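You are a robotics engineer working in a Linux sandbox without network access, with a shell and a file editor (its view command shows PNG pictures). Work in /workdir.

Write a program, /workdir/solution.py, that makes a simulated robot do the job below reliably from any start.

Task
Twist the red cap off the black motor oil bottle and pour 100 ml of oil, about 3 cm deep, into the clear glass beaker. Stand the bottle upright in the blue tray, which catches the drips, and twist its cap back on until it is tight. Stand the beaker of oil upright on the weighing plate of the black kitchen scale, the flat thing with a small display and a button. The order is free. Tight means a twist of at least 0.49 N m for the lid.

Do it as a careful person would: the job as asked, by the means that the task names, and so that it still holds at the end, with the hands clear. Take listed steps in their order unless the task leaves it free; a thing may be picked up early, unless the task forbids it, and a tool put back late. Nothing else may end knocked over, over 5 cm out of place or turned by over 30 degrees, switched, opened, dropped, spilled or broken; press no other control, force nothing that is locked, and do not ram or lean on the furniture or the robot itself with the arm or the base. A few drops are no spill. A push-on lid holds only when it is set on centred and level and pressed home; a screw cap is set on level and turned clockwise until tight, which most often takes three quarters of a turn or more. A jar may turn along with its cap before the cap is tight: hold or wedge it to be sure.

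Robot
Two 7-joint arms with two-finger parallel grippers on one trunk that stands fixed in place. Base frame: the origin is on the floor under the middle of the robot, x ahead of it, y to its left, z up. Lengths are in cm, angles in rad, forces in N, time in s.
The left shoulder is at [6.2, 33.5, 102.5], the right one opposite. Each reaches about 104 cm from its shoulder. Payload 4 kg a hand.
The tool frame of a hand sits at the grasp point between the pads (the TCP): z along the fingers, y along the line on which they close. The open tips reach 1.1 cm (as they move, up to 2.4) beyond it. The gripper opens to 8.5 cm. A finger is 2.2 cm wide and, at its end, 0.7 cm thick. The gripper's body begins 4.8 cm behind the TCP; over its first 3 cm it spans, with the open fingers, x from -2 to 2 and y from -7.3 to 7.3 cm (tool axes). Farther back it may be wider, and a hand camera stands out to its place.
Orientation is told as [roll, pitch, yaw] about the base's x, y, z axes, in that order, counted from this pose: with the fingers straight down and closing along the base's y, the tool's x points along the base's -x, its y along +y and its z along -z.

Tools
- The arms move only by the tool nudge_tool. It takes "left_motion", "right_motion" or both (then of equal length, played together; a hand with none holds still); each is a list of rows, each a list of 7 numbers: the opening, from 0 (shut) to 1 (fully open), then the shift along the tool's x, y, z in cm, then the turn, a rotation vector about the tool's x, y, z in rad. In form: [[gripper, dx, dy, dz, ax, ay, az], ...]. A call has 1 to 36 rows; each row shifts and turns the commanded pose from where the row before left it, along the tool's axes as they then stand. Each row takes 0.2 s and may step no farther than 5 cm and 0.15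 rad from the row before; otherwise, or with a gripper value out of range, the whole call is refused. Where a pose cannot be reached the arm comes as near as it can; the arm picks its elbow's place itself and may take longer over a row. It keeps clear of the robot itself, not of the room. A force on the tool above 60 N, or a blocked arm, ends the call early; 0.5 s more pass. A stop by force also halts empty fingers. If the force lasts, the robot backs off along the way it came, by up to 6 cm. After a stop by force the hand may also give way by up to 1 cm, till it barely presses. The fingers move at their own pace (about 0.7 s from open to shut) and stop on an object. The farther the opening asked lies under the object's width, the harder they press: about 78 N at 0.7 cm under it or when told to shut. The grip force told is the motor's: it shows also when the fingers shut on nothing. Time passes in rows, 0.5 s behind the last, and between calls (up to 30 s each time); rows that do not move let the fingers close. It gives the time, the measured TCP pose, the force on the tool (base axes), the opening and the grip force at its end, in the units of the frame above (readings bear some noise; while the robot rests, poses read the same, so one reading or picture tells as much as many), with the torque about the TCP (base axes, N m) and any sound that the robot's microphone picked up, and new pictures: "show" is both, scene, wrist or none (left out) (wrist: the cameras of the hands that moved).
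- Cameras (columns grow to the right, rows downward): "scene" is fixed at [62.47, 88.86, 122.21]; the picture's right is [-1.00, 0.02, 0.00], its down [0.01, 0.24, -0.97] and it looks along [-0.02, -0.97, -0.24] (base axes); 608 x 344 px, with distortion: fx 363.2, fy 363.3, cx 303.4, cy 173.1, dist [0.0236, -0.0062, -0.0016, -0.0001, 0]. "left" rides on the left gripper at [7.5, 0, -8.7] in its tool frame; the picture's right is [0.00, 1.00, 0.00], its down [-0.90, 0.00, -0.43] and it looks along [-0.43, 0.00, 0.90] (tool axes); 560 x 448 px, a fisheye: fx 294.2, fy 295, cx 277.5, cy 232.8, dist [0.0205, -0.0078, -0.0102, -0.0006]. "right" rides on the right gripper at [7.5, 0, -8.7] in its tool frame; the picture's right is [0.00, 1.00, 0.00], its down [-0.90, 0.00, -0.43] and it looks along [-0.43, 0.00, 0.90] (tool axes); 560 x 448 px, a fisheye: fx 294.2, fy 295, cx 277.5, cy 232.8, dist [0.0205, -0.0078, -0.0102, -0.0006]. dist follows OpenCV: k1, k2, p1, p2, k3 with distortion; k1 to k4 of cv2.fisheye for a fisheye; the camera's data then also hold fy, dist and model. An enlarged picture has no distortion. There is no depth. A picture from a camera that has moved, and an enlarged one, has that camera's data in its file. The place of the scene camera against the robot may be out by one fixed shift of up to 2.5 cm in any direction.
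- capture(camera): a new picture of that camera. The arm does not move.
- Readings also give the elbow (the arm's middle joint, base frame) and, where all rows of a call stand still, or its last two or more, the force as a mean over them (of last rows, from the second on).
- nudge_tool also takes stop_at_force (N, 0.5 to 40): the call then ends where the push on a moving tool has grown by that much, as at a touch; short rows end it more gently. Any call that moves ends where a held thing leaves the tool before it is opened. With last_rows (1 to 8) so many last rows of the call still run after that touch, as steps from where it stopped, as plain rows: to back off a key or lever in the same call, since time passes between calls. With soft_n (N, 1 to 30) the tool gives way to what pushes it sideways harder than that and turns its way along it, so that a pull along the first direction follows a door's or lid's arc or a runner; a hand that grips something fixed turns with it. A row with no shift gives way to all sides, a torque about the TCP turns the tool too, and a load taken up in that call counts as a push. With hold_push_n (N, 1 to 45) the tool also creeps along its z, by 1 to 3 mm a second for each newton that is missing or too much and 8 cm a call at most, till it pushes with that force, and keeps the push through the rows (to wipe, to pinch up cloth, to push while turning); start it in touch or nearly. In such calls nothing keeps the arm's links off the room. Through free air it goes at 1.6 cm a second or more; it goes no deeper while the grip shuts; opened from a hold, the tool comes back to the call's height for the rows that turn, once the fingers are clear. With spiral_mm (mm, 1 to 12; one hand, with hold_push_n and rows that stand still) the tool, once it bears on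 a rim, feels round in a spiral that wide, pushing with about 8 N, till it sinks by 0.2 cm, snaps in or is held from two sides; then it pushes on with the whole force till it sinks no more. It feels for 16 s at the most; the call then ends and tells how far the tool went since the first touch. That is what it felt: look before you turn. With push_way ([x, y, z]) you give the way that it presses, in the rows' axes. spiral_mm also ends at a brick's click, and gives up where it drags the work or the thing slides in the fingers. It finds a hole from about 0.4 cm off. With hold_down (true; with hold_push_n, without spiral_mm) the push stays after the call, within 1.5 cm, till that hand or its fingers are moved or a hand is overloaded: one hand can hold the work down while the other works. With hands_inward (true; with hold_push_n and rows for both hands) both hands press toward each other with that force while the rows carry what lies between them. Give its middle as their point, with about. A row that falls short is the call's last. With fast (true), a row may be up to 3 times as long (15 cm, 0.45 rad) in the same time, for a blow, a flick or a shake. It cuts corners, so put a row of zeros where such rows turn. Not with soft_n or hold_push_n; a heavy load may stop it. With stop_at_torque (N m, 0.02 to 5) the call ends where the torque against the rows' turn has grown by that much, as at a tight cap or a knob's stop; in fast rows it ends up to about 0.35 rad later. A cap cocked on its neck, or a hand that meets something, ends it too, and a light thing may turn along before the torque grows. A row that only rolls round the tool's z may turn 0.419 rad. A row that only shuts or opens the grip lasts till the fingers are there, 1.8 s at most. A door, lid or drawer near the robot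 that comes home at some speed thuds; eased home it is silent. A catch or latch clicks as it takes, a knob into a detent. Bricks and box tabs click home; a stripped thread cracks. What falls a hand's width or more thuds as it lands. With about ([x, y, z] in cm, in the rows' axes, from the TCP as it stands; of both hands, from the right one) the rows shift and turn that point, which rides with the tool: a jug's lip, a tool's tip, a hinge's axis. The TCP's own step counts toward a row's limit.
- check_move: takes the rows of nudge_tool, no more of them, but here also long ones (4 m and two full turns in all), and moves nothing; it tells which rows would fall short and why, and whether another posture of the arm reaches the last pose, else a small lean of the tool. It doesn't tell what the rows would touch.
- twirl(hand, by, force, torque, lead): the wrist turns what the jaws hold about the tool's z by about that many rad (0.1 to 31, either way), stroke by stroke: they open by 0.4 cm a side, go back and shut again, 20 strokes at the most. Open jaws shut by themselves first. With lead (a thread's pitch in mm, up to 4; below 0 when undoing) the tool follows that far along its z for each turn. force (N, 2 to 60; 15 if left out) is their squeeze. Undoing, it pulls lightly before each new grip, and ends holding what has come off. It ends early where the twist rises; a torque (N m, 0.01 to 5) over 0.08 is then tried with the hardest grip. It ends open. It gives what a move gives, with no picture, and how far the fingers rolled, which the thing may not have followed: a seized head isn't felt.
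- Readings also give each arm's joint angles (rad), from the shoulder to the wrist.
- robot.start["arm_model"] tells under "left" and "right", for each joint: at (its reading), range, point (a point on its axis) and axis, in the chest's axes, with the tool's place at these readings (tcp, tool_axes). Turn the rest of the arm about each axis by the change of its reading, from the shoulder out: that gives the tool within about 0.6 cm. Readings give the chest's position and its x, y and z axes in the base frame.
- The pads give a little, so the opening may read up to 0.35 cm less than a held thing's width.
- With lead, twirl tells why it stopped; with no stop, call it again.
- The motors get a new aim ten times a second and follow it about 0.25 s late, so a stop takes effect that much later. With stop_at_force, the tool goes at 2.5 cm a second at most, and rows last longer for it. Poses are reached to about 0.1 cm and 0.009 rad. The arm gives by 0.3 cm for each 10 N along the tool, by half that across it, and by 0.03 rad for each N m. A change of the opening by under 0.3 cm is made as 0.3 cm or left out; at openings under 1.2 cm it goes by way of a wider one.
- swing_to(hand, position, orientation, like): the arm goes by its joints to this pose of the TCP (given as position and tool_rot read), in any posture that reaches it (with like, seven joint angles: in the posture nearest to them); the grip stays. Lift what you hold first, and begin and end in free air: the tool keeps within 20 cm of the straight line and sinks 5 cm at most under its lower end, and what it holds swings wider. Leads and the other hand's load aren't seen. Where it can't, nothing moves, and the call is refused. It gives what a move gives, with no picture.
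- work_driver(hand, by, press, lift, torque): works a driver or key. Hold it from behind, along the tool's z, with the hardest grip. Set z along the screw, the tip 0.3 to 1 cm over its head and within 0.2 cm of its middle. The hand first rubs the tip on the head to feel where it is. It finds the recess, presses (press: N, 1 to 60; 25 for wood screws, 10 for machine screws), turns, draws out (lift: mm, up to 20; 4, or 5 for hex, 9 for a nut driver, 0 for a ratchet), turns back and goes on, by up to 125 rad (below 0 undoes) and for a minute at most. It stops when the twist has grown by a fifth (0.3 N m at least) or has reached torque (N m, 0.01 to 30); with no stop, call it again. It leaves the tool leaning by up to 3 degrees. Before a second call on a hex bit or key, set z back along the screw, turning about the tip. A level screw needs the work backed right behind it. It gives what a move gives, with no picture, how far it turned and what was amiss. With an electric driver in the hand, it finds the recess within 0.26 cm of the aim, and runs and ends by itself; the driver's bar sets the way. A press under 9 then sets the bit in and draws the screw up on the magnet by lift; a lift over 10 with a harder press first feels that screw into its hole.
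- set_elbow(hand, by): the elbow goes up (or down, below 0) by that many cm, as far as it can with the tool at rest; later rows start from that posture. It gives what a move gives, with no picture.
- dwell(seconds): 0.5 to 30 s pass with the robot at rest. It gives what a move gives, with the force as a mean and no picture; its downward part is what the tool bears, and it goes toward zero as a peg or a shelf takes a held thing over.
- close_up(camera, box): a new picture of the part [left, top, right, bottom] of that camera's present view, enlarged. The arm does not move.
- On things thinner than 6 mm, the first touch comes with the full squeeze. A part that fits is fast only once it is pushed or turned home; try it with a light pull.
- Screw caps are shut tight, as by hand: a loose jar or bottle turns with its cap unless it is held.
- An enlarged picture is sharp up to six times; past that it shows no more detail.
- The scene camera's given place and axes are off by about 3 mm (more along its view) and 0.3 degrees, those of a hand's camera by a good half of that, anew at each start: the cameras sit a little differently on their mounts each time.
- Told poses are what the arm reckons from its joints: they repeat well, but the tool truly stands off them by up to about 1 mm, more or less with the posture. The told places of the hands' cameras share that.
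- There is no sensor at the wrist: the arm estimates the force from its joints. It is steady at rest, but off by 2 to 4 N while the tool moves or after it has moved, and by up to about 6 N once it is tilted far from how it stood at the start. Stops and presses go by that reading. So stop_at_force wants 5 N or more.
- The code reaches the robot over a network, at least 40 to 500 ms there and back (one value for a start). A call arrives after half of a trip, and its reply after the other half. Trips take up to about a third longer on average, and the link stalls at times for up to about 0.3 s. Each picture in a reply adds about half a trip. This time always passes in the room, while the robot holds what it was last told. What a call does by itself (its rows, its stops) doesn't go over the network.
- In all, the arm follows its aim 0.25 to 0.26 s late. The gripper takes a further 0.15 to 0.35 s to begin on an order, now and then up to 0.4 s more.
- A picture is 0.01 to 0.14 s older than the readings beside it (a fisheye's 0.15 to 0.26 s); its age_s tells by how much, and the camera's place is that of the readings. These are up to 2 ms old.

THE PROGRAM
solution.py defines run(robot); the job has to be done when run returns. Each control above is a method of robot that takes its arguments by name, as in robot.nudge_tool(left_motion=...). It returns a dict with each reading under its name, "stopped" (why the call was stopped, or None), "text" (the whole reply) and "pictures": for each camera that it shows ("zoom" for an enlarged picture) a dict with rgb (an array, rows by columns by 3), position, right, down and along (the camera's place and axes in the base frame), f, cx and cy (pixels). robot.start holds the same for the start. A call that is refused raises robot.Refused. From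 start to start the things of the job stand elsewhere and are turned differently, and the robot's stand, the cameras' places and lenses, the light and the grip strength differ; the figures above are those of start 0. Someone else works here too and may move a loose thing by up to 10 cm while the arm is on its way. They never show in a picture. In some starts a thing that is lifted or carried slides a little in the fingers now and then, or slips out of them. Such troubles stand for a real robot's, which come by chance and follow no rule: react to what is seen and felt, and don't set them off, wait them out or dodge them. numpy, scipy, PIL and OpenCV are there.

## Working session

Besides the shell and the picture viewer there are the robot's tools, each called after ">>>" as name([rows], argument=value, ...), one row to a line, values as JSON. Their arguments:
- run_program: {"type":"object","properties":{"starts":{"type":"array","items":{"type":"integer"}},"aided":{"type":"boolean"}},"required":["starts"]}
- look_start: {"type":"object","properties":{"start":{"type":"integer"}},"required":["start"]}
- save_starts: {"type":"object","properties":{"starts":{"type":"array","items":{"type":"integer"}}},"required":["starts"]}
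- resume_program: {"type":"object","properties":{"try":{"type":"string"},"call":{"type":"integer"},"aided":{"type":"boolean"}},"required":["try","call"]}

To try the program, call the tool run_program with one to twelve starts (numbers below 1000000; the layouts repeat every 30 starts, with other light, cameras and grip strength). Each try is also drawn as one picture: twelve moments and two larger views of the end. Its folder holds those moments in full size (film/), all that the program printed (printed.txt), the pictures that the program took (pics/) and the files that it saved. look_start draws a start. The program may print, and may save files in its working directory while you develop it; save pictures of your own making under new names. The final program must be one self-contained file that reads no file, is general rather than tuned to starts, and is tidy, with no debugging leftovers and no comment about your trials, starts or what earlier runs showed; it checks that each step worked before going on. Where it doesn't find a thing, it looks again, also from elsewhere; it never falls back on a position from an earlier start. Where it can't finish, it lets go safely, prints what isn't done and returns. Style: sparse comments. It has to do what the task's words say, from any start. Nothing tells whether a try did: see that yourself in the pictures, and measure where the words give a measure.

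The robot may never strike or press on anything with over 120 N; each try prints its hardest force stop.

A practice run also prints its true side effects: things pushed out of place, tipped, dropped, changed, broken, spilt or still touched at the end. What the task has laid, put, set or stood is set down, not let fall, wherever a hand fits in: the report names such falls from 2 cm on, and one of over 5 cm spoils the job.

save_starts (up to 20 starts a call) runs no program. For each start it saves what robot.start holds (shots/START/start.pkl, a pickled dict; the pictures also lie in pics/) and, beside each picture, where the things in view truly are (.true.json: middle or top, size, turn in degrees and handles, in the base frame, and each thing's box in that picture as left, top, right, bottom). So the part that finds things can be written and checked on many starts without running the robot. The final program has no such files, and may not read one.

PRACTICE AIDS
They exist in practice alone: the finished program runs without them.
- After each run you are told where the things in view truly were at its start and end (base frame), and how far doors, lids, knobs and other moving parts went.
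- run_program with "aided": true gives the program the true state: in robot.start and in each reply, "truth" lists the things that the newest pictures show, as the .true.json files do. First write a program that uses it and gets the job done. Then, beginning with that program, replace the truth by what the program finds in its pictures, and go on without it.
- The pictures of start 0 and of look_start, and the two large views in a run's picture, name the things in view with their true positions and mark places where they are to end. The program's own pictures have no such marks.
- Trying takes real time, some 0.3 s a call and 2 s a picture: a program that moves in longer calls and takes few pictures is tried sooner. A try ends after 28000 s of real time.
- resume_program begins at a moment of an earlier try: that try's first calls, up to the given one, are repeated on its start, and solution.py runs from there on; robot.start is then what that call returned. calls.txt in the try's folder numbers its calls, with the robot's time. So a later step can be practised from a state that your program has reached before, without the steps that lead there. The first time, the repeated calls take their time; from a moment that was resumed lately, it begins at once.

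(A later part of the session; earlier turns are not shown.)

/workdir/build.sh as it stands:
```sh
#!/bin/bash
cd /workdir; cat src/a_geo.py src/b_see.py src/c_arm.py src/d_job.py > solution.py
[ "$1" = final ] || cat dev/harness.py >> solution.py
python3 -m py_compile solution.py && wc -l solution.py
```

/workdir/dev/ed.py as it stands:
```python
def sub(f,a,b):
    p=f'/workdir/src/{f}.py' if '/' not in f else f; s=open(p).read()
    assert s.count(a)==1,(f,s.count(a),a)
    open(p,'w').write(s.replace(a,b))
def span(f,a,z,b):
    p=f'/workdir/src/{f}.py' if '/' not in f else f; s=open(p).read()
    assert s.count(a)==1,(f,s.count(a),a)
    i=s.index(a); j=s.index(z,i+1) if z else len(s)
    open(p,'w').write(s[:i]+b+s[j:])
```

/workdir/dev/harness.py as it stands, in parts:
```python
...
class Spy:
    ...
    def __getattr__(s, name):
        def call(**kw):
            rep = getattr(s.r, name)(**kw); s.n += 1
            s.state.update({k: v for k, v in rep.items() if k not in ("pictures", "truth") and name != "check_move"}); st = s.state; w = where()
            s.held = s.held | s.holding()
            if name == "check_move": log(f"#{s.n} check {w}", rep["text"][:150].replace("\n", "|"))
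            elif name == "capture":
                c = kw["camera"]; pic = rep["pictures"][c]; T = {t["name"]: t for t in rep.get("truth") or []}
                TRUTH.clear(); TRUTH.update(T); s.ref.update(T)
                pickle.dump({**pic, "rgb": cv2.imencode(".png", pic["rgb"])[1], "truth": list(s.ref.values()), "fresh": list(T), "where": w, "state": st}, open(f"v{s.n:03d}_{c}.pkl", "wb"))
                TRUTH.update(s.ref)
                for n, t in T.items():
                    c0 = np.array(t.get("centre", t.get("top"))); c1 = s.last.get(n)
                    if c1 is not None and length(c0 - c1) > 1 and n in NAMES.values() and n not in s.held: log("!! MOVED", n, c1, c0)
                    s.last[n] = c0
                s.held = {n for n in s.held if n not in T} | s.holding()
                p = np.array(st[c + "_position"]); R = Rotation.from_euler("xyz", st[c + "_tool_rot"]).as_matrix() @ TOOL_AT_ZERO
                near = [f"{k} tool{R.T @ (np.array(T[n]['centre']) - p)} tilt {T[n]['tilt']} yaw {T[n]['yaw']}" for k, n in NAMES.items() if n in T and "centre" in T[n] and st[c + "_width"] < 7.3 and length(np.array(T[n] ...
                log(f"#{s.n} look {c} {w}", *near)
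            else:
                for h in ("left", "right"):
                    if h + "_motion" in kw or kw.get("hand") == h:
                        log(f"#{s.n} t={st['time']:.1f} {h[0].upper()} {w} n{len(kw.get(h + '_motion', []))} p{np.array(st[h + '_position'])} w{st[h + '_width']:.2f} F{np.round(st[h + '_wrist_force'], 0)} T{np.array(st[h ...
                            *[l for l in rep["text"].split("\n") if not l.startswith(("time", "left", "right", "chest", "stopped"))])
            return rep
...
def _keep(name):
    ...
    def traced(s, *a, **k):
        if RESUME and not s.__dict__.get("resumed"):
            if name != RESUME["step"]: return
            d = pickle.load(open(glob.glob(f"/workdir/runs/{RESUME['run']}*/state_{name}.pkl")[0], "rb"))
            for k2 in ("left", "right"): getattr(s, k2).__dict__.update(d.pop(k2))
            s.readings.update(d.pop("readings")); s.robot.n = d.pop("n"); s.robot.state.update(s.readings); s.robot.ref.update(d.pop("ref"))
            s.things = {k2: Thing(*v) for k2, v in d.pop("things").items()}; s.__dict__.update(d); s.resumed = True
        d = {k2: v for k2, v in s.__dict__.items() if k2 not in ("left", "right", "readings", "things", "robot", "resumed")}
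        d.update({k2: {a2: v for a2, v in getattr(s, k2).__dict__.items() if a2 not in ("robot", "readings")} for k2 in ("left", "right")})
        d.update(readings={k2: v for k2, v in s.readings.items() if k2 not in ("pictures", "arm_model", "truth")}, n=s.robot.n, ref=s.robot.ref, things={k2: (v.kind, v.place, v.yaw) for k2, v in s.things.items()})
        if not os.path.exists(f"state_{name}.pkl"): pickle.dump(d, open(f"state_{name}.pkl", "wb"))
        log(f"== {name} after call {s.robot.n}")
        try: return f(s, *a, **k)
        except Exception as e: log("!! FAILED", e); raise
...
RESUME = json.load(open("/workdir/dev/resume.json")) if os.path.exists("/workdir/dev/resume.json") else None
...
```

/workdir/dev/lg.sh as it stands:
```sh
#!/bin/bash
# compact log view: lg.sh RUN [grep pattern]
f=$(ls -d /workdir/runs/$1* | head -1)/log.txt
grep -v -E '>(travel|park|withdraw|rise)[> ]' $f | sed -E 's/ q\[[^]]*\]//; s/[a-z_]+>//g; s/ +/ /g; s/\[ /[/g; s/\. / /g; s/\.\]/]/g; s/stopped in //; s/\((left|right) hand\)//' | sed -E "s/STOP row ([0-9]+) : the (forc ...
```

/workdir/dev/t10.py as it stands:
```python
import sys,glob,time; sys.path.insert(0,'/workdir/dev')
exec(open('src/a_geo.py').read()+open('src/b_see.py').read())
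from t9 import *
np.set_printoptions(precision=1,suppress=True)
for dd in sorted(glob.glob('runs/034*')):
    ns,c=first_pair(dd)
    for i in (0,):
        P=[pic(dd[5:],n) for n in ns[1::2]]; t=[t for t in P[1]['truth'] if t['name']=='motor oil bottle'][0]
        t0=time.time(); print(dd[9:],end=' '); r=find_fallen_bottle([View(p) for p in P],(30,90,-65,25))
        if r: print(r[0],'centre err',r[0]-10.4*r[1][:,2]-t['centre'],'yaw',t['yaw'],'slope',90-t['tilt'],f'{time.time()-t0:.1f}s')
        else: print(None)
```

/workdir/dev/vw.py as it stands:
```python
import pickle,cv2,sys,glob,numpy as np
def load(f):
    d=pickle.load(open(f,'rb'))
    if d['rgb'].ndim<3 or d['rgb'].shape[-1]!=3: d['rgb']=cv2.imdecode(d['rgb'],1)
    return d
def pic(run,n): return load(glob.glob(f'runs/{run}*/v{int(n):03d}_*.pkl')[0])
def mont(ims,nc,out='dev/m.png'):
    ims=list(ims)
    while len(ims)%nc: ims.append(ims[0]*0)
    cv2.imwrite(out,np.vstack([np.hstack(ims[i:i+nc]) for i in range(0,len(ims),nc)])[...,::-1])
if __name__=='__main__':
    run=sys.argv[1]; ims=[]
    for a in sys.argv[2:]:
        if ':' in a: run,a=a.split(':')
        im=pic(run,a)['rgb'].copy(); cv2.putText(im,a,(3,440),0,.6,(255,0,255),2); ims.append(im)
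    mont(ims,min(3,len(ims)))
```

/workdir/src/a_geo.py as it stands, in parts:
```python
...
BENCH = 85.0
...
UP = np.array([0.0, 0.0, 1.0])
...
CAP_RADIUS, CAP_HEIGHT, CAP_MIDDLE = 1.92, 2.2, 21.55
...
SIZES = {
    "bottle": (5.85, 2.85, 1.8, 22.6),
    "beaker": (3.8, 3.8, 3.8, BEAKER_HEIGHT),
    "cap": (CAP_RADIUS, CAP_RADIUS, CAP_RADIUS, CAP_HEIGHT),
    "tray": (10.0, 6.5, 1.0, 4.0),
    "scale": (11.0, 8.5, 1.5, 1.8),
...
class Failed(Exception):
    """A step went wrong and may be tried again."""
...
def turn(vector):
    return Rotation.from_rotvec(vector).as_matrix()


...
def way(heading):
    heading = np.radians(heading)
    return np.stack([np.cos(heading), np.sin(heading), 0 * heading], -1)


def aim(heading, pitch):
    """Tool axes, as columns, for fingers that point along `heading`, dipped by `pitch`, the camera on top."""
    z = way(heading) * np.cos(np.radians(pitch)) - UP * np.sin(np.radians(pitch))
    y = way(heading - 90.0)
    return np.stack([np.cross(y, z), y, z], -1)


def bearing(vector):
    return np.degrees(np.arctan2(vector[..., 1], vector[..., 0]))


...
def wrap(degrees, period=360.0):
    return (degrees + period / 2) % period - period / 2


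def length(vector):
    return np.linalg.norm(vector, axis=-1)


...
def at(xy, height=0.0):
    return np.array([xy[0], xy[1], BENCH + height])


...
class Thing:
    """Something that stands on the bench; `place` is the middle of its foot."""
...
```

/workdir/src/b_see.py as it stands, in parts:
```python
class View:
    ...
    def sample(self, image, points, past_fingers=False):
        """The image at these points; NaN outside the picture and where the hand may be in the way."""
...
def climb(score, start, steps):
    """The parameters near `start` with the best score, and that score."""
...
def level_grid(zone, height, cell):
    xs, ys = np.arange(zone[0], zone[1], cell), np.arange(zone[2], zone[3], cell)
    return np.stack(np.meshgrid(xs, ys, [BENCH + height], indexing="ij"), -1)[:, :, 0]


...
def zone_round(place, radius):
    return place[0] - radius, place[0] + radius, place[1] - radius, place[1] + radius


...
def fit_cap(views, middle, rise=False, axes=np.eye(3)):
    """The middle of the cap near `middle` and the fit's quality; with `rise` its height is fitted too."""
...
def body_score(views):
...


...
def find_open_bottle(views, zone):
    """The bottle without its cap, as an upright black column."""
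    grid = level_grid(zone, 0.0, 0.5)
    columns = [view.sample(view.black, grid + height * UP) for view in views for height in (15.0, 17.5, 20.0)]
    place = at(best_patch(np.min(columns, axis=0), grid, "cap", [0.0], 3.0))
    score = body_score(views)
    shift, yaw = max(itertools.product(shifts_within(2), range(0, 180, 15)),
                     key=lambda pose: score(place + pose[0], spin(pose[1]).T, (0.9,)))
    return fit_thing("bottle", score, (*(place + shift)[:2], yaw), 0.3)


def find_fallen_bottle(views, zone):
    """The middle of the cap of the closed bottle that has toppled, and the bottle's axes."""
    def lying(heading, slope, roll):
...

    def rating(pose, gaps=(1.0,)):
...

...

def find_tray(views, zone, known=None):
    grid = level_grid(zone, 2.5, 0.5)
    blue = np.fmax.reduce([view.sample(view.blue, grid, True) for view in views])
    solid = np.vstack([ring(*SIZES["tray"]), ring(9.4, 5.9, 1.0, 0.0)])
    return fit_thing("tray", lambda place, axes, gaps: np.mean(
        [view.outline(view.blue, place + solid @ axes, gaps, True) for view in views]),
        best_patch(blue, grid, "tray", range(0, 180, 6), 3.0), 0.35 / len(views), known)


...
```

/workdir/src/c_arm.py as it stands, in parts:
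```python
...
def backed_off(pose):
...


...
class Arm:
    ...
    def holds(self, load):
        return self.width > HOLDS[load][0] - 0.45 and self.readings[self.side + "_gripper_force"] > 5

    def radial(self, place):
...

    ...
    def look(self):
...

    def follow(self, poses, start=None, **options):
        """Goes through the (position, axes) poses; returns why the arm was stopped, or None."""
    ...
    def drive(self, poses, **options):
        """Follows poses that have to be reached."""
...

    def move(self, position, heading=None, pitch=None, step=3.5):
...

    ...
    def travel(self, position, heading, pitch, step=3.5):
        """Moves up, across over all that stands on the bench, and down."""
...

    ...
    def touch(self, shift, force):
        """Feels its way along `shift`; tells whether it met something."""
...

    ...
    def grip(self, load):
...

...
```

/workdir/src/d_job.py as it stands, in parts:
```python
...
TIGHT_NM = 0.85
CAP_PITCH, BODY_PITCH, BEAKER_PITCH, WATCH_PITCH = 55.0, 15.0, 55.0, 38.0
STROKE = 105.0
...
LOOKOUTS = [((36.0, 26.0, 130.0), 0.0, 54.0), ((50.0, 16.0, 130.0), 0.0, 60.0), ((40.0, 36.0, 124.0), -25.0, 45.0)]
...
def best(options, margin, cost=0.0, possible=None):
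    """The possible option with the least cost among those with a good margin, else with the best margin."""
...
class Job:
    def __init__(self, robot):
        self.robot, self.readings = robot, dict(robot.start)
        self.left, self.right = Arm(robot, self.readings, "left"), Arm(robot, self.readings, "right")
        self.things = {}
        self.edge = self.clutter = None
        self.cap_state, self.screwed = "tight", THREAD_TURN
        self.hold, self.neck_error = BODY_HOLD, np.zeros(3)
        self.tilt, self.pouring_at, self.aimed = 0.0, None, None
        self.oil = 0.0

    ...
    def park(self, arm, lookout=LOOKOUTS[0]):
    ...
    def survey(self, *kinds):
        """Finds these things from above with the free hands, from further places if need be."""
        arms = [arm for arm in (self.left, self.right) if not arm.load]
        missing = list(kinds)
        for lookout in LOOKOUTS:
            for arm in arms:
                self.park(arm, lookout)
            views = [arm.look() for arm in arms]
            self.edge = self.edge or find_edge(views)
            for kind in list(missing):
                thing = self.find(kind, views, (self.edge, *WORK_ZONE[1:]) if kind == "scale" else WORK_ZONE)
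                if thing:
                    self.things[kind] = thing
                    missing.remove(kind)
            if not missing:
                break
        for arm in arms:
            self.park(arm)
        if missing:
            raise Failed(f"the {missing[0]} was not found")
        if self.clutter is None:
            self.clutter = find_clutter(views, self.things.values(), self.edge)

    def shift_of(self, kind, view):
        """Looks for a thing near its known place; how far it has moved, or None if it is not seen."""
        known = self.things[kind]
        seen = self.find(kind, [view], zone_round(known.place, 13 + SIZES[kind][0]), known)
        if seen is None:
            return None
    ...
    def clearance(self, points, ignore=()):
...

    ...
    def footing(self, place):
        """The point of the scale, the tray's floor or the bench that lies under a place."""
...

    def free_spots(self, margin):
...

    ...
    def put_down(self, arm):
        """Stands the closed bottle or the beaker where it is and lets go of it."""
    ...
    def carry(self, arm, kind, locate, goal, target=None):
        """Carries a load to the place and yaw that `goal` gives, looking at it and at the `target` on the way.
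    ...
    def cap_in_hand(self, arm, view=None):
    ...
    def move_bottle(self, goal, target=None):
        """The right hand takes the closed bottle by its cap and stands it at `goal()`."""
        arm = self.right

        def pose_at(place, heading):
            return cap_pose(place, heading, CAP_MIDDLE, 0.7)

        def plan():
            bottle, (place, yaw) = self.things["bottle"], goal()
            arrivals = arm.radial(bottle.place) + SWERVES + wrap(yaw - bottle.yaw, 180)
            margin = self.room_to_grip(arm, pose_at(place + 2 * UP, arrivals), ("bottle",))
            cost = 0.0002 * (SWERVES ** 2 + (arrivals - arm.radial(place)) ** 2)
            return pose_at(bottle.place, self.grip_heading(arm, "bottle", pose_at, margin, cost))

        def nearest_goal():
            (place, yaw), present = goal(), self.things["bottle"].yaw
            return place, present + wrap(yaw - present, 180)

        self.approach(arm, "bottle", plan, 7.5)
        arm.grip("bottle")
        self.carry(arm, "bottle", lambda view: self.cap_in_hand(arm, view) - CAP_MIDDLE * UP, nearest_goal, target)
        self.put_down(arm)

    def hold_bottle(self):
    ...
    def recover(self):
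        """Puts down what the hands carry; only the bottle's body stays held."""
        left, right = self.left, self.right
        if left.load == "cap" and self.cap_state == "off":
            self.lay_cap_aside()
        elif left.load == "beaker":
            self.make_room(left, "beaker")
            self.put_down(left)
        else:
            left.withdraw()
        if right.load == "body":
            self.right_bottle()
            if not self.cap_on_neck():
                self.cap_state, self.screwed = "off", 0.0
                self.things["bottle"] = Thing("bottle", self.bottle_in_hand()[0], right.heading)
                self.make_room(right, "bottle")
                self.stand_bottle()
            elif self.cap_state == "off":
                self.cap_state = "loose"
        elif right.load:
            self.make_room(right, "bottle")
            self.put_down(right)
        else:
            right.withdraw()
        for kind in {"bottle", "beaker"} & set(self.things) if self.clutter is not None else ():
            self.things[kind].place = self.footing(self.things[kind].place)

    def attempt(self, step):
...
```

```bash
cd /workdir && cat > /tmp/e.py <<'EOF'
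import sys; sys.path.insert(0,'/workdir/dev')
from ed import *
span('b_see','    grid = level_grid(zone, 0.0, 0.5)\n    heights','def find_tray(','''    space = np.array([level_grid(zone, height, 0.5) for height in np.arange(1.0, 23, 0.5)])
    red = np.mean([np.nan_to_num(view.sample(view.red, space, True)) for view in views], axis=0)
    spot = space.reshape(-1, 3)[np.argmax(gaussian_filter(red, 2.0) - gaussian_filter(red, 6.0))]
    middle, score = fit_cap(views, spot, rise=True)[0], body_score(views)
    pose = max(itertools.product(range(0, 360, 6), range(-15, 61, 15), (0, 90)), key=rating)
    pose, quality = climb(lambda x: rating(x, (0.3, 0.7)), pose, (3, 5, 10))
    middle, cap_quality = fit_cap(views, middle, True, lying(*pose))
    return (middle, lying(*pose)) if min(cap_quality, quality) >= 0.15 else None


''')
sub('d_job','''        for arm in arms:
            self.park(arm)
        if missing:
''','''        for arm in arms:
            self.park(arm)
        self.missing = missing
        if missing:
''')
sub('d_job','''        self.things = {}
''','''        self.things, self.missing = {}, []
''')
sub('d_job','''        self.carry(arm, "bottle", lambda view: self.cap_in_hand(arm, view) - CAP_MIDDLE * UP, nearest_goal, target)
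        self.put_down(arm)
''','''        self.carry_closed_bottle(nearest_goal, target)

    def carry_closed_bottle(self, goal, target):
        arm = self.right
        self.carry(arm, "bottle", lambda view: self.cap_in_hand(arm, view) - CAP_MIDDLE * UP, goal, target)
        self.put_down(arm)

    def raise_bottle(self):
        """Stands the toppled bottle up by its cap, which swivels between the lightly shut fingers."""
        arm, views = self.right, []
        for lookout in LOOKOUTS:
            self.park(arm, lookout)
            views.append(arm.look())
        fallen = find_fallen_bottle(views, zone_round(self.things["bottle"].place, 35))
        if fallen is None:
            raise Failed("the bottle was not found")
        cap, axes = fallen
        axis, pivot = axes[:, 2], way(bearing(axes[:, 2]) - 90)
        heading = arm.radial(cap) + wrap(bearing(axis) - arm.radial(cap), 180)
        arm.opening = 6.5
        arm.travel(backed_off((cap, aim(heading, RAISE_PITCH)))[0], heading, RAISE_PITCH)
        cap = fit_cap([arm.look(), *views], cap, True, axes)[0]
        if arm.touch(cap - arm.position, 9):
            raise Failed("the right hand met something on its way to the fallen bottle")
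        arm.grip("bottle")
        arm.opening = arm.width - 0.15
        hinge = cap - CAP_MIDDLE * axis - SIZES["bottle"][1] * np.cross(pivot, axis)
        arm.drive([(hinge + turn(pivot * angle) @ (cap - hinge), arm.axes)
                   for angle in np.linspace(0, np.arccos(axis[2]), 34)[[0, 0, *range(34)]]])
        arm.grip("bottle")
        bottle = self.things["bottle"] = Thing("bottle", arm.position - CAP_MIDDLE * UP, heading + 90)
        places = self.free_spots(7.0)
        place = best(places, self.clearance(places + UP, ("bottle",)) - 5.5, 0.1 * length(places - bottle.place))
        self.carry_closed_bottle(lambda: (place, heading + 90), "tray")
''')
sub('d_job','CAP_PITCH, BODY_PITCH, BEAKER_PITCH, WATCH_PITCH = 55.0, 15.0, 55.0, 38.0','CAP_PITCH, BODY_PITCH, BEAKER_PITCH, WATCH_PITCH, RAISE_PITCH = 55.0, 15.0, 55.0, 38.0, 72.0')
sub('d_job','''        for kind in {"bottle", "beaker"} & set(self.things) if self.clutter is not None else ():
            self.things[kind].place = self.footing(self.things[kind].place)
''','''        if self.clutter is None:
            return
        for kind in ("bottle", "beaker"):
            self.things[kind].place = self.footing(self.things[kind].place)
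        if "bottle" in self.missing and self.cap_state == "tight":
            self.missing.clear()
            self.raise_bottle()
''')
sub('/workdir/dev/harness.py','''s.__dict__.update(d); s.resumed = True
''','''s.__dict__.update(d); s.resumed = True
            if RESUME.get("fresh"): s.readings.update(s.robot.dwell(seconds=0.5)); s.things["bottle"].place = at(s.right.position)
''')
sub('/workdir/dev/harness.py','''glob.glob(f"/workdir/runs/{RESUME['run']}*/state_{name}.pkl")''','''glob.glob(f"/workdir/runs/{RESUME['run']}*{os.path.basename(os.getcwd())[3:]}/state_{name}.pkl")''')
EOF
python3 /tmp/e.py; rm dev/faults.json; echo '{"run":"034","step":"bottle_to_tray","fresh":true}' > dev/resume.json; ./build.sh; python3 dev/t10.py | cut -c1-100
```

```text
1634 solution.py
start100 [ 41.5 -50.9  97.3] centre err [-0.  -0.   0.5] yaw -116.0 slope 17 1.2s
start93 [75.6 -9.4 88. ] centre err [ 0.3 -0.1 -0.1] yaw 136.0 slope 0 1.1s
start94 [44.7  0.7 87.8] centre err [-0.2  0.2 -0.1] yaw 18.0 slope 0 1.2s
start95 [51.1 -7.6 88. ] centre err [ 0.2 -0.3  0.4] yaw -159.0 slope 0 1.1s
start96 [ 66.1 -46.7  92.4] centre err [0.1 0.3 0.7] yaw 8.0 slope 9 1.2s
start97 [47.4 -7.5 88.2] centre err [0.3 0.  0.2] yaw 49.0 slope 0 1.1s
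start98 [59.4  5.8 87.7] centre err [-0.3  0.1 -0.1] yaw -9.0 slope 0 1.2s
start99 [ 40.8 -49.6  86.4] centre err [ 0.1  0.2 -0.1] yaw 101.0 slope -15 1.2s
```

>>> resume_program(try="034_start97", call=300, aided=true)

```text
start 97: the program ran to its end; ended at 542 s after 101 calls; force stops 0; side effects: none; picture: runs/035_start97/film.png
truly, at the start (base frame, cm): motor oil bottle middle [68.9, -2.4, 96.1], turned -85.0 degrees; lab beaker middle [60.2, 12.6, 89.7], turned -16.0 degrees; bolt tray top [67.0, -32.7, 85.2], turned 49.0 degrees; kitchen scale pan top [76.5, 29.0, 86.8], turned -90.0 degrees; lid middle [68.9, -2.4, 106.5], turned -85.0 degrees
truly, at the end (base frame, cm): motor oil bottle middle [69.8, -36.7, 96.5], turned 40.0 degrees; lab beaker middle [76.5, 29.2, 91.5], turned 1.0 degrees; bolt tray top [69.3, -36.7, 85.2], turned 39.0 degrees; kitchen scale pan top [76.5, 29.0, 86.8], turned -90.0 degrees; lid middle [69.8, -36.7, 107.0], turned -87.0 degrees
truly, parts that move: kitchen scale tare button slides from 0 (shut) to 2 (open) mm: -0 at the start, -0 to -0 on the way, -0 at the end; vice jaw slides from 0 (shut) to 80 (open) mm: 0 at the start, 0 to 0 on the way, 0 at the end; vice screw bar turns from 0 (shut) to 200 (open) degrees: 0 at the start, 0 to 0 on the way, 0 at the end
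```

```bash
cd /workdir && cat > dev/rb.sh <<'EOF'
W=150 dev/lg.sh $1 | grep -v -E "^#[0-9]+ (check|look (left|right) (survey|approach) *$)|find (scale|beaker|tray)|cap_in_hand" | sed -n '/FAILED/,/find bottle \[/p' | head -${2:-30}
EOF
chmod +x dev/rb.sh; dev/rb.sh 035; python3 dev/vw.py 035 $(grep -E "look right .*(raise_bottle|carry)" runs/035*/log.txt | sed -E 's/#([0-9]+).*/\1/' | sed -n '4,6p')
```

```text
!! FAILED the bottle was not found
#299 look right raise_bottle
#302 look right raise_bottle
#305 look right raise_bottle
#308 look right raise_bottle
#309 t=438.7 R touch n26 p[47.35 -7.86 88.76] w6.52 F[1 0 2] T[0.09 0.12 -0.14]
#310 t=440.9 R open n1 p[47.39 -7.81 88.8 ] w3.92 F[1 -1 0] T[0.05 0.05 -0.08]
#311 t=448.8 R raise_bottle n36 p[65.64 -23.62 108.23] w3.96 F[-1 3 18] T[-0.21 0.13 -0.19]
!! target [65.65 -23.52 106.85] h-41 at [65.64 -23.62 108.23] h-41 p72 every row is in reach
!! RECOVER FAILED the right arm did not get through: out of reach
#314 t=452.6 R move n7 p[61.55 -20.56 107.4 ] w3.96 F[2 -2 -5] T[0.18 0.11 -0.02]
!! target [61.65 -20.63 108.83] h-41 at [61.55 -20.56 107.4 ] h-41 p72 every row is in reach
!! RECOVER FAILED the right arm did not get through: out of reach
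#317 t=455.7 R move n7 p[57.6 -17.61 108.01] w3.96 F[2 -1 -6] T[0.28 0.24 -0.02]
#318 t=457.0 R touch n7 p[57.55 -17.56 108.01] w3.96 F[2 -2 -5] T[0.17 0.22 -0.05] STOP 3 force
#319 t=458.5 R touch n7 p[57.51 -17.56 108.01] w3.96 F[2 -2 -4] T[0.25 0.29 -0.05] STOP 4 force
== bottle_to_tray after call 321
!! MOVED bolt tray [67 -32.7 85.2] [69.3 -36.7 85.2]
 find bottle [61.46 -20.76] yaw 50 err [0.06 -0.06] -1.0
```

View /workdir/dev/m.png

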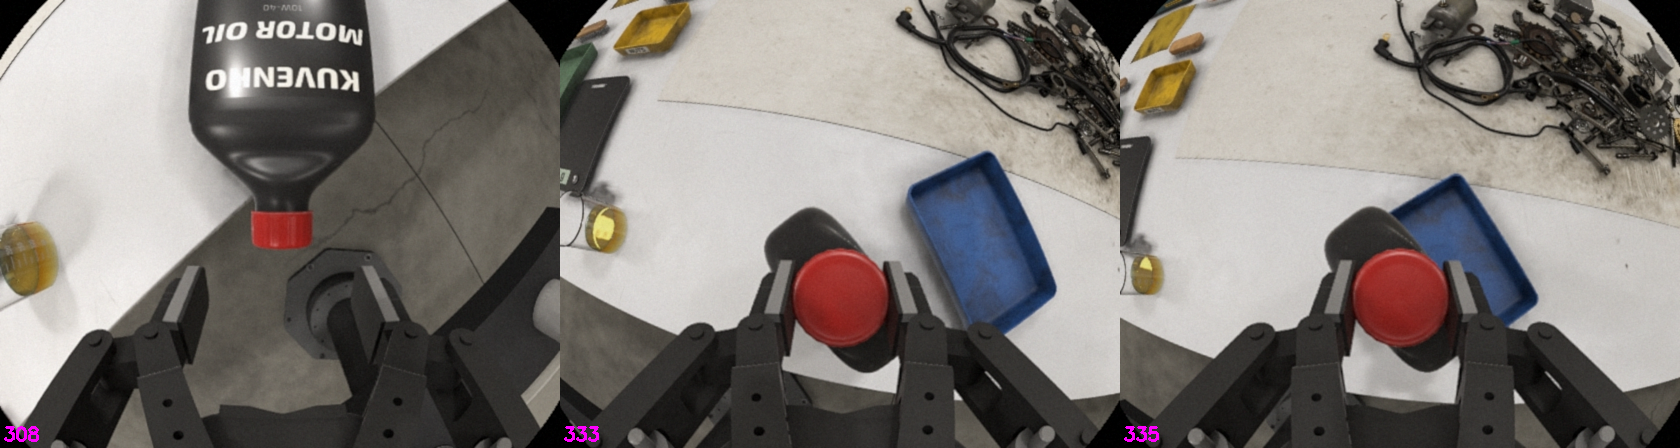

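```bash
cd /workdir && cat > /tmp/e.py <<'EOF'
import sys; sys.path.insert(0,'/workdir/dev')
from ed import *
span('d_job','''        cap = fit_cap([arm.look(), *views], cap, True, axes)[0]''','''        places = self.free_spots(7.0)''','''        cap = fit_cap([arm.look()], cap, axes=axes)[0]
        if arm.touch(at(cap, max(cap[2] - BENCH, 3.0)) - arm.position, 9):
            raise Failed("the right hand met something on its way to the fallen bottle")
        arm.grip("bottle")
        arm.opening = arm.width - 0.1
        arm.follow([(arm.position, arm.axes)])
        # it turns about the lower edge of its foot, which is drawn a little away from what it fell off
        spoke = CAP_MIDDLE * axis + SIZES["bottle"][1] * np.cross(pivot, axis)
        drawn, sweep = 4.5 * np.cross(UP, pivot), np.arccos(axis[2]) - 0.2
        path = [arm.position - spoke + turn(pivot * sweep * share) @ spoke + drawn * min(2 * share, 1)
                for share in np.linspace(0, 1, 30)]
        arm.drive([(position, arm.axes) for position in path])
        arm.move(arm.position + 5 * UP, step=1.0)
        arm.grip("bottle")
        bottle = self.things["bottle"] = Thing("bottle", arm.position - CAP_MIDDLE * UP, heading + 90)
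''')
sub('/workdir/dev/harness.py','''w{st[h + '_width']:.2f} F''','''w{st[h + '_width']:.2f}/{st[h + '_gripper_force']:.0f} F''')
EOF
python3 /tmp/e.py; ./build.sh
```

```text
1639 solution.py
```

>>> resume_program(try="034_start97", call=300, aided=true)

```text
start 97: the program ran to its end; ended at 822 s after 295 calls; force stops 0; side effects: none; picture: runs/036_start97/film.png
truly, at the start (base frame, cm): motor oil bottle middle [68.9, -2.4, 96.1], turned -85.0 degrees; lab beaker middle [60.2, 12.6, 89.7], turned -16.0 degrees; bolt tray top [67.0, -32.7, 85.2], turned 49.0 degrees; kitchen scale pan top [76.5, 29.0, 86.8], turned -90.0 degrees; lid middle [68.9, -2.4, 106.5], turned -85.0 degrees
truly, at the end (base frame, cm): motor oil bottle middle [67.1, -32.6, 96.5], turned 49.0 degrees; lab beaker middle [76.5, 29.2, 91.5], turned 2.0 degrees; bolt tray top [67.0, -32.7, 85.2], turned 48.0 degrees; kitchen scale pan top [76.5, 29.0, 86.8], turned -90.0 degrees; lid middle [67.1, -32.5, 107.0], turned -79.0 degrees
truly, parts that move: vice jaw slides from 0 (shut) to 80 (open) mm: 0 at the start, 0 to 0 on the way, 0 at the end; vice screw bar turns from 0 (shut) to 200 (open) degrees: 0 at the start, 0 to 0 on the way, 0 at the end; kitchen scale tare button slides from 0 (shut) to 2 (open) mm: -0 at the start, -0 to -0 on the way, -0 at the end
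```

```bash
cd /workdir && dev/rb.sh 036
```

```text
!! FAILED the bottle was not found
#299 look right raise_bottle
#302 look right raise_bottle
#305 look right raise_bottle
#308 look right raise_bottle
#309 t=439.5 R touch n27 p[46.88 -7.77 88.51] w6.52/0 F[1 0 0] T[-0.07 0.23 -0.09]
#310 t=441.5 R open n1 p[46.94 -7.73 88.58] w3.96/62 F[1 0 -0] T[-0.16 0.18 -0.07]
#311 t=442.9 R raise_bottle n1 p[46.93 -7.72 88.5 ] w3.96/1 F[1 1 0] T[-0.25 0.07 -0.08]
!! RECOVER FAILED something slipped out of the right hand
== bottle_to_tray after call 314
 find bottle None
 find bottle None
 find bottle None
!! FAILED the bottle was not found
#338 look right raise_bottle
#341 look right raise_bottle
#344 look right raise_bottle
#347 look right raise_bottle
#348 t=497.2 R touch n27 p[46.95 -8.02 88.45] w6.48/0 F[1 0 1] T[-0.07 0.19 -0.08]
#349 t=499.2 R open n1 p[46.95 -7.99 88.49] w3.92/64 F[1 -0 1] T[0.02 0.26 -0.13]
#350 t=500.8 R raise_bottle n1 p[46.94 -7.99 88.49] w3.92/2 F[1 0 0] T[-0.01 0.26 -0.12]
!! RECOVER FAILED something slipped out of the right hand
== bottle_to_tray after call 353
 find bottle None
 find bottle None
 find bottle None
!! FAILED the bottle was not found
#377 look right raise_bottle
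#380 look right raise_bottle
#383 look right raise_bottle
```

```bash
cd /workdir && W=130 dev/lg.sh 036 | grep -E "raise_bottle n|R (move|touch|carry|open)|FAILED|tilt" | sed -n '8,42p'
```

```text
#349 t=499.2 R open n1 p[46.95 -7.99 88.49] w3.92/64 F[1 -0 1] T[0.02 0.26 -0.13]
#350 t=500.8 R raise_bottle n1 p[46.94 -7.99 88.49] w3.92/2 F[1 0 0] T[-0.01 0.26 -0.12]
!! RECOVER FAILED something slipped out of the right hand
!! FAILED the bottle was not found
#387 t=553.4 R touch n27 p[46.93 -7.86 88.49] w6.48/0 F[1 -0 2] T[0.12 0.18 0.01]
#388 t=555.8 R open n1 p[46.91 -7.87 88.5 ] w3.92/62 F[1 0 2] T[0.05 0.15 -0.05]
#389 t=557.4 R raise_bottle n1 p[46.91 -7.87 88.5 ] w3.92/3 F[0 0 2] T[0.06 0.13 -0.06]
!! RECOVER FAILED something slipped out of the right hand
!! FAILED the bottle was not found
#426 t=611.7 R touch n27 p[47 -8.11 88.56] w6.52/0 F[1 0 1] T[-0.1 0.09 -0.08]
#427 t=613.6 R open n1 p[46.98 -8.06 88.64] w3.92/63 F[0 -1 -0] T[0.13 0 -0.13]
#428 t=615.2 R raise_bottle n1 p[46.97 -8.06 88.64] w3.92/3 F[0 -1 -1] T[0.16 -0.01 -0.13]
!! RECOVER FAILED something slipped out of the right hand
!! FAILED the bottle was not found
#465 t=666.4 R touch n27 p[46.78 -7.95 88.61] w6.52/0 F[0 -0 2] T[0.06 0.06 -0.04]
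#466 t=668.5 R open n1 p[46.81 -7.91 88.67] w3.92/63 F[2 0 1] T[-0.09 0.14 -0.05]
#467 t=669.9 R raise_bottle n1 p[46.81 -7.91 88.67] w3.92/4 F[1 0 1] T[-0.08 0.14 -0.07]
!! RECOVER FAILED something slipped out of the right hand
!! FAILED the bottle was not found
#504 t=722.3 R touch n27 p[46.85 -8.08 88.4 ] w6.52/0 F[1 -0 1] T[0.06 0.14 -0.01]
#505 t=724.2 R open n1 p[46.85 -8.09 88.41] w3.92/63 F[1 -1 2] T[0.09 0.16 0.01]
#506 t=725.7 R raise_bottle n1 p[46.85 -8.09 88.4 ] w3.92/7 F[1 -1 2] T[0.07 0.16 -0.01]
#507 t=732.4 R raise_bottle n30 p[58.95 -17.87 106.53] w3.92/6 F[0 1 2] T[-0.09 0.07 -0.13]
#508 t=734.2 R move n6 p[58.88 -17.84 111.19] w3.92/6 F[1 -0 -8] T[0.03 0.21 -0.33]
#509 t=735.7 R open n1 p[58.9 -17.81 111.2 ] w3.92/58 F[2 -1 -1] T[0.15 0.3 -0.23]
#510 look right carry cap tool[0.68 0.01 0.43] tilt 3 yaw -76.0
#511 t=739.2 R carry n11 p[55.86 -15.31 107.51] w3.92/57 F[1 -1 -2] T[0.25 0.1 -0.05]
#512 look right carry cap tool[0.63 0.04 0.42] tilt 3 yaw -76.0
#513 t=741.8 R touch n9 p[55.93 -15.24 106.83] w3.92/58 F[2 -1 -1] T[0.21 0.23 -0.11] STOP 7 force
#524 t=754.1 R move n1 p[53.29 -17.81 112.98] w7.48/0 F[0 0 -0] T[0.02 0 -0.21]
#525 t=759.6 R touch n24 p[57.13 -16.56 107.32] w7.48/0 F[0 2 1] T[-0.2 0.16 -0.2 ]
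#526 t=762.0 R open n1 p[57.13 -16.5 107.34] w3.92/61 F[-1 2 1] T[-0.09 0 -0.17]
#527 look right carry cap tool[-0.12 0.02 0.82] tilt 0 yaw -77.0
#528 t=765.5 R carry n12 p[62.87 -26.07 112.45] w3.92/61 F[0 3 -9] T[-0.28 -0.01 -0.28]
#529 look right carry cap tool[-0.22 0.03 0.89] tilt 1 yaw -78.0
```

```bash
cd /workdir && sed -i 's/arm.opening = arm.width - 0.1$/arm.opening = arm.width - 0.2/' src/d_job.py && sed -i 's/_gripper_force"\] > 5/_gripper_force"] > 2/' src/c_arm.py && ./build.sh; cat > dev/rb.sh <<'EOF'
for d in runs/$1*; do echo "--- $d"; W=130 dev/lg.sh $(basename $d) | sed -n '/FAILED/,/find bottle \[/p' | grep -E "raise_bottle n|R (move|touch|carry|open)|!!|tilt" | cut -c1-110| head -${2:-16}; done
EOF
```

```text
1639 solution.py
```

>>> resume_program(try="034_start96", call=301, aided=true)

```text
start 96: the program ran to its end; ended at 537 s after 128 calls; force stops 0; side effects: none; picture: runs/037_start96/film.png
truly, at the start (base frame, cm): motor oil bottle middle [74.9, -5.6, 96.1], turned 49.0 degrees; lab beaker middle [71.0, 16.3, 89.7], turned 121.0 degrees; bolt tray top [63.2, -29.3, 85.2], turned 68.0 degrees; kitchen scale pan top [67.1, 34.0, 86.8], turned -90.0 degrees; kitchen scale tare button middle [56.7, 28.5, 86.9], slid to -0.0 (shut 0.0, open 0.2); lid middle [74.9, -5.6, 106.5], turned 49.0 degrees
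truly, at the end (base frame, cm): motor oil bottle middle [63.6, -8.7, 96.1], turned 15.0 degrees; lab beaker middle [67.1, 34.0, 91.5], turned 135.0 degrees; bolt tray top [62.9, -31.7, 85.2], turned 73.0 degrees; kitchen scale pan top [67.1, 34.0, 86.8], turned -90.0 degrees; lid middle [63.6, -8.7, 106.6], turned 11.0 degrees
truly, parts that move: kitchen scale tare button slides from 0 (shut) to 2 (open) mm: -0 at the start, -0 to -0 on the way, -0 at the end; vice jaw slides from 0 (shut) to 80 (open) mm: 0 at the start, 0 to 0 on the way, 0 at the end; vice screw bar turns from 0 (shut) to 200 (open) degrees: 0 at the start, 0 to 0 on the way, 0 at the end
Not done: standing the bottle in the tray (the right arm did not get through: out of reach).
```

>>> resume_program(try="034_start99", call=305, aided=true)

```text
start 99: the program ran to its end; ended at 611 s after 142 calls; force stops 0; side effects: bolt tray was pushed out of place; picture: runs/038_start99/film.png
truly, at the start (base frame, cm): motor oil bottle middle [56.9, -2.5, 96.1], turned 92.0 degrees; lab beaker middle [65.5, 11.6, 89.7], turned -46.0 degrees; bolt tray top [60.1, -40.7, 85.2], turned 135.0 degrees; kitchen scale pan top [73.1, 29.0, 86.8], turned -90.0 degrees; lid middle [56.9, -2.5, 106.5], turned 92.0 degrees; kitchen scale tare button middle [62.7, 23.5, 86.9], slid to -0.0 (shut 0.0, open 0.2)
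truly, at the end (base frame, cm): motor oil bottle middle [65.7, -36.4, 96.5], turned 122.0 degrees; lab beaker middle [73.1, 29.4, 91.5], turned -29.0 degrees; kitchen scale pan top [73.1, 29.0, 86.8], turned -90.0 degrees; lid middle [65.7, -36.4, 106.9], turned 102.0 degrees
truly, parts that move: kitchen scale tare button slides from 0 (shut) to 2 (open) mm: -0 at the start, -0 to -0 on the way, -0 at the end; vice jaw slides from 0 (shut) to 80 (open) mm: 0 at the start, 0 to 0 on the way, 0 at the end; vice screw bar turns from 0 (shut) to 200 (open) degrees: 0 at the start, 0 to 0 on the way, 0 at the end
```

>>> resume_program(try="034_start100", call=299, aided=true)

```text
start 100: the program ran to its end; ended at 616 s after 220 calls; force stops 0; side effects: bolt tray tipped; bolt tray was pushed out of place; picture: runs/039_start100/film.png
truly, at the start (base frame, cm): motor oil bottle middle [59.3, -15.0, 96.1], turned 114.0 degrees; lab beaker middle [61.8, 15.1, 89.7], turned 119.0 degrees; bolt tray top [48.0, -34.8, 85.2], turned 74.0 degrees; kitchen scale pan top [59.0, 34.0, 86.8], turned -90.0 degrees; lid middle [59.3, -15.0, 106.5], turned 114.0 degrees; kitchen scale tare button middle [48.6, 28.5, 86.9], slid to -0.0 (shut 0.0, open 0.2)
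truly, at the end (base frame, cm): motor oil bottle middle [56.3, -13.7, 96.1], turned -123.0 degrees; lab beaker middle [59.5, 33.7, 91.5], turned 137.0 degrees; bolt tray top [52.2, -23.7, 94.6], turned 72.0 degrees; kitchen scale pan top [59.0, 34.0, 86.8], turned -90.0 degrees; lid middle [56.3, -13.8, 106.6], turned -137.0 degrees; blue bolt tray middle [52.8, -22.0, 94.8], turned 72.0 degrees
truly, parts that move: kitchen scale tare button slides from 0 (shut) to 2 (open) mm: -0 at the start, -0 to -0 on the way, -0 at the end; vice jaw slides from 0 (shut) to 80 (open) mm: 0 at the start, 0 to 0 on the way, 0 at the end; vice screw bar turns from 0 (shut) to 200 (open) degrees: 0 at the start, 0 to 0 on the way, 0 at the end
Not done: standing the bottle in the tray (the tray was not found).
```

```bash
cd /workdir && dev/rb.sh '03[789]'
```

```text
--- runs/037_start96
!! FAILED the bottle was not found
#306 t=431.7 R touch n27 p[65.97 -46.72 92.07] w6.53/0 F[-2 0 2] T[0.25 -0.15 0.03]
#307 t=433.1 R open n1 p[65.98 -46.75 92.1 ] w3.87/79 F[0 1 1] T[0.06 0.12 -0.09]
#308 t=435.1 R raise_bottle n1 p[65.97 -46.75 92.1 ] w3.90/19 F[0 1 1] T[0.03 0.11 -0.08]
#309 t=441.7 R raise_bottle n30 p[64.29 -31.58 109.09] w3.84/21 F[-0 2 -6] T[-0.36 -0.04 -0.05]
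#310 t=443.6 R move n6 p[64.35 -31.59 114.02] w3.84/21 F[0 -0 -6] T[-0.02 0.08 -0.07]
#311 t=445.0 R open n1 p[64.39 -31.64 114.11] w3.84/75 F[-1 0 -6] T[-0.2 -0.14 0.01]
#312 look right carry cap tool[-0.45 -0.06 -0.03] tilt 13 yaw 17.0
#313 t=449.1 R carry n15 p[58.02 -21.55 111.64] w3.84/75 F[-0 1 -8] T[-0.2 0.04 0.05]
#314 look right carry cap tool[-0.44 -0.03 -0.1 ] tilt 13 yaw 17.0
#315 t=452.4 R carry n11 p[53.78 -10.88 107.42] w3.84/74 F[-1 -1 -7] T[0.04 -0.11 -0.05]
#316 look right carry cap tool[-0.47 0.03 -0.13] tilt 13 yaw 17.0
#317 t=455.6 R carry n13 p[63.94 -13.94 108.46] w3.84/74 F[-1 0 -6] T[-0.12 -0.05 0.12]
!! target [66.68 -14.71 108.72] h-84 at [63.94 -13.94 108.46] h-84 p72 right hand would fall short: row 1 (row
!! RECOVER FAILED the right arm did not get through: out of reach
#320 t=457.4 R move n1 p[63.97 -13.88 108.22] w3.84/74 F[-0 1 -8] T[-0.18 -0.04 -0.08]
--- runs/038_start99
!! FAILED the bottle was not found
#310 t=446.8 R touch n21 p[39.58 -50.08 87.87] w6.51/0 F[-0 -1 1] T[0.13 0 0.2 ]
#311 t=448.4 R open n1 p[39.56 -50.05 87.9 ] w3.96/81 F[-1 -0 1] T[0.16 0.01 0.18]
#312 t=450.0 R raise_bottle n1 p[39.61 -50.06 87.92] w3.96/20 F[1 -2 1] T[0.19 0.21 0.13]
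#313 t=451.9 R raise_bottle n30 p[38.28 -50.27 94.11] w3.75/0 F[1 -0 -0] T[0.08 0.18 -0.01] STOP row 7 : the h
!! RECOVER FAILED something slipped out of the right hand
!! FAILED the bottle was not found
#350 t=500.3 R touch n22 p[39.27 -48.88 88.03] w6.51/0 F[1 -1 1] T[0.15 0.27 0.19]
#351 t=501.8 R open n1 p[39.24 -48.9 88.07] w3.96/81 F[-0 -1 1] T[0.04 0.12 0.12]
#352 t=503.4 R raise_bottle n1 p[39.25 -48.91 88.06] w3.96/17 F[0 0 2] T[-0.15 0.03 0.13]
#353 t=510.3 R raise_bottle n30 p[54.88 -47.51 111.81] w3.93/15 F[-1 -1 -8] T[0.03 -0.15 0.12]
#354 t=512.3 R move n6 p[54.95 -47.49 116.82] w3.93/15 F[0 -1 -8] T[0.03 0.16 -0.03]
#355 t=513.6 R open n1 p[54.9 -47.52 116.85] w3.93/76 F[0 -1 -7] T[0.11 0.11 -0.05]
!! MOVED bolt tray [64.5 -39.1 85.2] [65.2 -36.9 85.2]
#356 look right carry cap tool[0.02 -0.07 1.63] tilt 3 yaw 82.0
#357 t=519.2 R carry n22 p[52.93 -35.72 111.62] w3.93/76 F[2 0 -7] T[-0.05 0.05 0.04]
--- runs/039_start100
!! FAILED the bottle was not found
#304 t=407.3 R touch n27 p[41.88 -50.9 97.45] w6.53/0 F[-1 1 -0] T[-0.04 -0.43 0.19]
#305 t=409.4 R open n1 p[41.88 -50.89 97.48] w3.95/67 F[-1 0 -0] T[-0.01 -0.38 0.3 ]
#306 t=410.9 R raise_bottle n1 p[41.88 -50.89 97.5 ] w3.95/18 F[-1 1 -0] T[0.02 -0.39 0.21]
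#307 t=417.5 R raise_bottle n30 p[46.67 -38.3 109.28] w3.88/14 F[-2 2 -7] T[-0.24 -0.49 -0.04]
#308 t=419.3 R move n6 p[46.72 -38.33 114.23] w3.88/13 F[-2 1 -8] T[-0.4 -0.24 -0.04]
#309 t=420.7 R open n1 p[46.75 -38.29 114.25] w3.88/66 F[-2 1 -8] T[-0.27 -0.49 0.15]
#310 look right carry cap tool[-0.03 0.06 0.89] tilt 11 yaw -137.0
#311 t=424.6 R carry n15 p[50.96 -27.53 111.73] w3.88/66 F[-1 0 -6] T[-0.3 -0.41 0.04]
#312 look right carry cap tool[-0.09 0.09 0.95] tilt 10 yaw -137.0
#313 t=427.6 R carry n10 p[54.72 -17.98 108.09] w3.88/66 F[-1 -1 5] T[-0.76 0.01 -0.13]
!! MOVED bolt tray [47.7 -36.5 85.2] [52.2 -23.7 94.6]
#314 look right carry cap tool[-0.05 0.04 0.92] tilt 10 yaw -137.0
#315 t=429.1 R touch n11 p[54.83 -18.01 108.1 ] w3.88/65 F[-0 1 -7] T[-0.37 -0.15 0 ] STOP 3 force
#316 t=430.5 R touch n11 p[54.78 -17.94 108.08] w3.88/65 F[-0 1 -6] T[-0.47 -0.27 -0.07] STOP 4 force
!! FAILED the tray was not found
```

```bash
cd /workdir && W=220 dev/lg.sh 037 | sed -n '/RECOVER FAILED/,$p' | grep -v -E "look|find (beaker|tray)" | head -24; grep -E "^#(32[0-9]|33[0-9]) t" runs/037*/log.txt | sed -E 's/ F\[.*q\[/ q[/; s/ +/ /g' | cut -c1-170
```

```text
!! RECOVER FAILED the right arm did not get through: out of reach
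#320 t=457.4 R move n1 p[63.97 -13.88 108.22] w3.84/74 F[-0 1 -8] T[-0.18 -0.04 -0.08]
#321 t=459.8 R touch n11 p[63.98 -13.88 106.63] w3.84/74 F[-1 -0 -4] T[-0.06 -0.11 0.08] STOP 9 force
== bottle_to_tray after call 323
!! target [63.72 -13.15 114 ] h-84 at [63.55 -13.29 109.38] h-84 p72 right hand would fall short: row 1 (row 1: joint 3, 6 at its end (1 is at the shoulder); short by 4.3 cm and 0.017 rad; no clear posture reaches the la
!! FAILED the right arm did not get through: out of reach
== bottle_to_tray after call 328
!! target [63.49 -13.16 114 ] h-84 at [63.39 -13.24 110.05] h-84 p72 right hand would fall short: row 1 (row 1: joint 3, 6 at its end (1 is at the shoulder); short by 3.7 cm and 0.017 rad; no clear posture reaches the la
!! FAILED the right arm did not get through: out of reach
== bottle_to_tray after call 333
!! target [63.32 -13.2 114 ] h-83 at [63.18 -13.21 110.55] h-83 p72 right hand would fall short: row 1 (row 1: joint 3, 6 at its end (1 is at the shoulder); short by 3.2 cm and 0.017 rad; no clear posture reaches the las
!! FAILED the right arm did not get through: out of reach
== bottle_to_tray after call 338
!! target [63.06 -13.15 114 ] h-83 at [62.97 -13.25 110.95] h-83 p73 right hand would fall short: row 1 (row 1: joint 3, 6 at its end (1 is at the shoulder); short by 2.8 cm and 0.017 rad; no clear posture reaches the la
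!! FAILED the right arm did not get through: out of reach
== bottle_to_tray after call 343
!! target [62.94 -13.17 114 ] h-83 at [62.85 -13.29 111.41] h-83 p73 right hand would fall short: row 1 (row 1: joint 3, 6 at its end (1 is at the shoulder); short by 2.4 cm and 0.017 rad; no clear posture reaches the la
!! FAILED the right arm did not get through: out of reach
== bottle_to_tray after call 348
!! target [62.66 -13.24 114 ] h-83 at [62.59 -13.32 111.88] h-83 p73 right hand would fall short: row 1 (row 1: joint 3, 6 at its end (1 is at the shoulder); short by 1.9 cm and 0.017 rad; no clear posture reaches the la
!! FAILED the right arm did not get through: out of reach
== bottle_to_tray after call 353
!! target [62.53 -13.2 114 ] h-83 at [62.41 -13.29 112.07] h-83 p73 right hand would fall short: row 1 (row 1: joint 3, 6 at its end (1 is at the shoulder); short by 1.8 cm and 0.017 rad; no clear posture reaches the las
!! FAILED the right arm did not get through: out of reach
#320 t=457.4 R recover>put_down>set_down>move n1 p[ 63.97 -13.88 108.22] w3.84/74 q[-2.6 -1. -2. 0.3 -0.7 2.1 -1.6]
#321 t=459.8 R recover>put_down>set_down>touch n11 p[ 63.98 -13.88 106.63] w3.84/74 q[-2.5 -1. -2. 0.4 -0.6 2. -1.6] STOP stopped in row 9 (right hand): the force on the 
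#322 t=461.0 R recover>put_down>withdraw>open n1 p[ 63.96 -13.89 106.65] w6.53/0 q[-2.5 -1. -2. 0.4 -0.6 2. -1.6]
#323 t=463.0 R recover>put_down>withdraw n6 p[ 63.72 -13.15 109.05] w6.53/0 q[-2.7 -1. -3. 0.2 0.2 2.1 -1.7]
#324 t=463.9 R bottle_to_tray>survey>park>travel>rise>move n2 p[ 63.55 -13.29 109.38] w6.53/0 q[-2.7 -1. -3. 0.2 0.2 2. -1.7]
#326 t=464.9 L recover>withdraw>open n1 p[ 36. 26. 130.06] w8.51/0 q[ 0.6 -0.4 0. 1.5 0.3 1.5 -0.5]
#327 t=466.1 R recover>withdraw>open n1 p[ 63.64 -13.17 109.44] w8.51/0 q[-2.7 -1. -3. 0.2 0.2 2.1 -1.7]
#328 t=466.9 R recover>withdraw n6 p[ 63.49 -13.16 109.75] w8.51/0 q[-2.7 -1. -3. 0.2 0.2 2.1 -1.7]
#329 t=467.8 R bottle_to_tray>survey>park>travel>rise>move n2 p[ 63.39 -13.24 110.05] w8.51/0 q[-2.7 -1. -3. 0.2 0.2 2.1 -1.7]
#331 t=468.8 L recover>withdraw>open n1 p[ 36. 26. 130.06] w8.51/0 q[ 0.6 -0.4 0. 1.5 0.3 1.5 -0.5]
#332 t=469.6 R recover>withdraw>open n1 p[ 63.39 -13.25 110.05] w8.51/0 q[-2.7 -1. -3. 0.2 0.2 2.1 -1.7]
#333 t=470.4 R recover>withdraw n6 p[ 63.32 -13.2 110.24] w8.51/0 q[-2.7 -1. -3. 0.2 0.2 2.1 -1.7]
#334 t=471.2 R bottle_to_tray>survey>park>travel>rise>move n2 p[ 63.18 -13.21 110.55] w8.51/0 q[-2.7 -1. -3. 0.2 0.2 2.1 -1.7]
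#336 t=472.2 L recover>withdraw>open n1 p[ 36. 26. 130.06] w8.51/0 q[ 0.6 -0.4 0. 1.5 0.3 1.5 -0.5]
#337 t=473.1 R recover>withdraw>open n1 p[ 63.19 -13.21 110.51] w8.51/0 q[-2.7 -1. -3. 0.2 0.2 2.1 -1.7]
#338 t=474.0 R recover>withdraw n6 p[ 63.06 -13.15 110.79] w8.51/0 q[-2.7 -0.9 -3. 0.2 0.2 2. -1.7]
#339 t=474.8 R bottle_to_tray>survey>park>travel>rise>move n1 p[ 62.97 -13.25 110.95] w8.51/0 q[-2.7 -0.9 -3. 0.2 0.2 2. -1.7]
```

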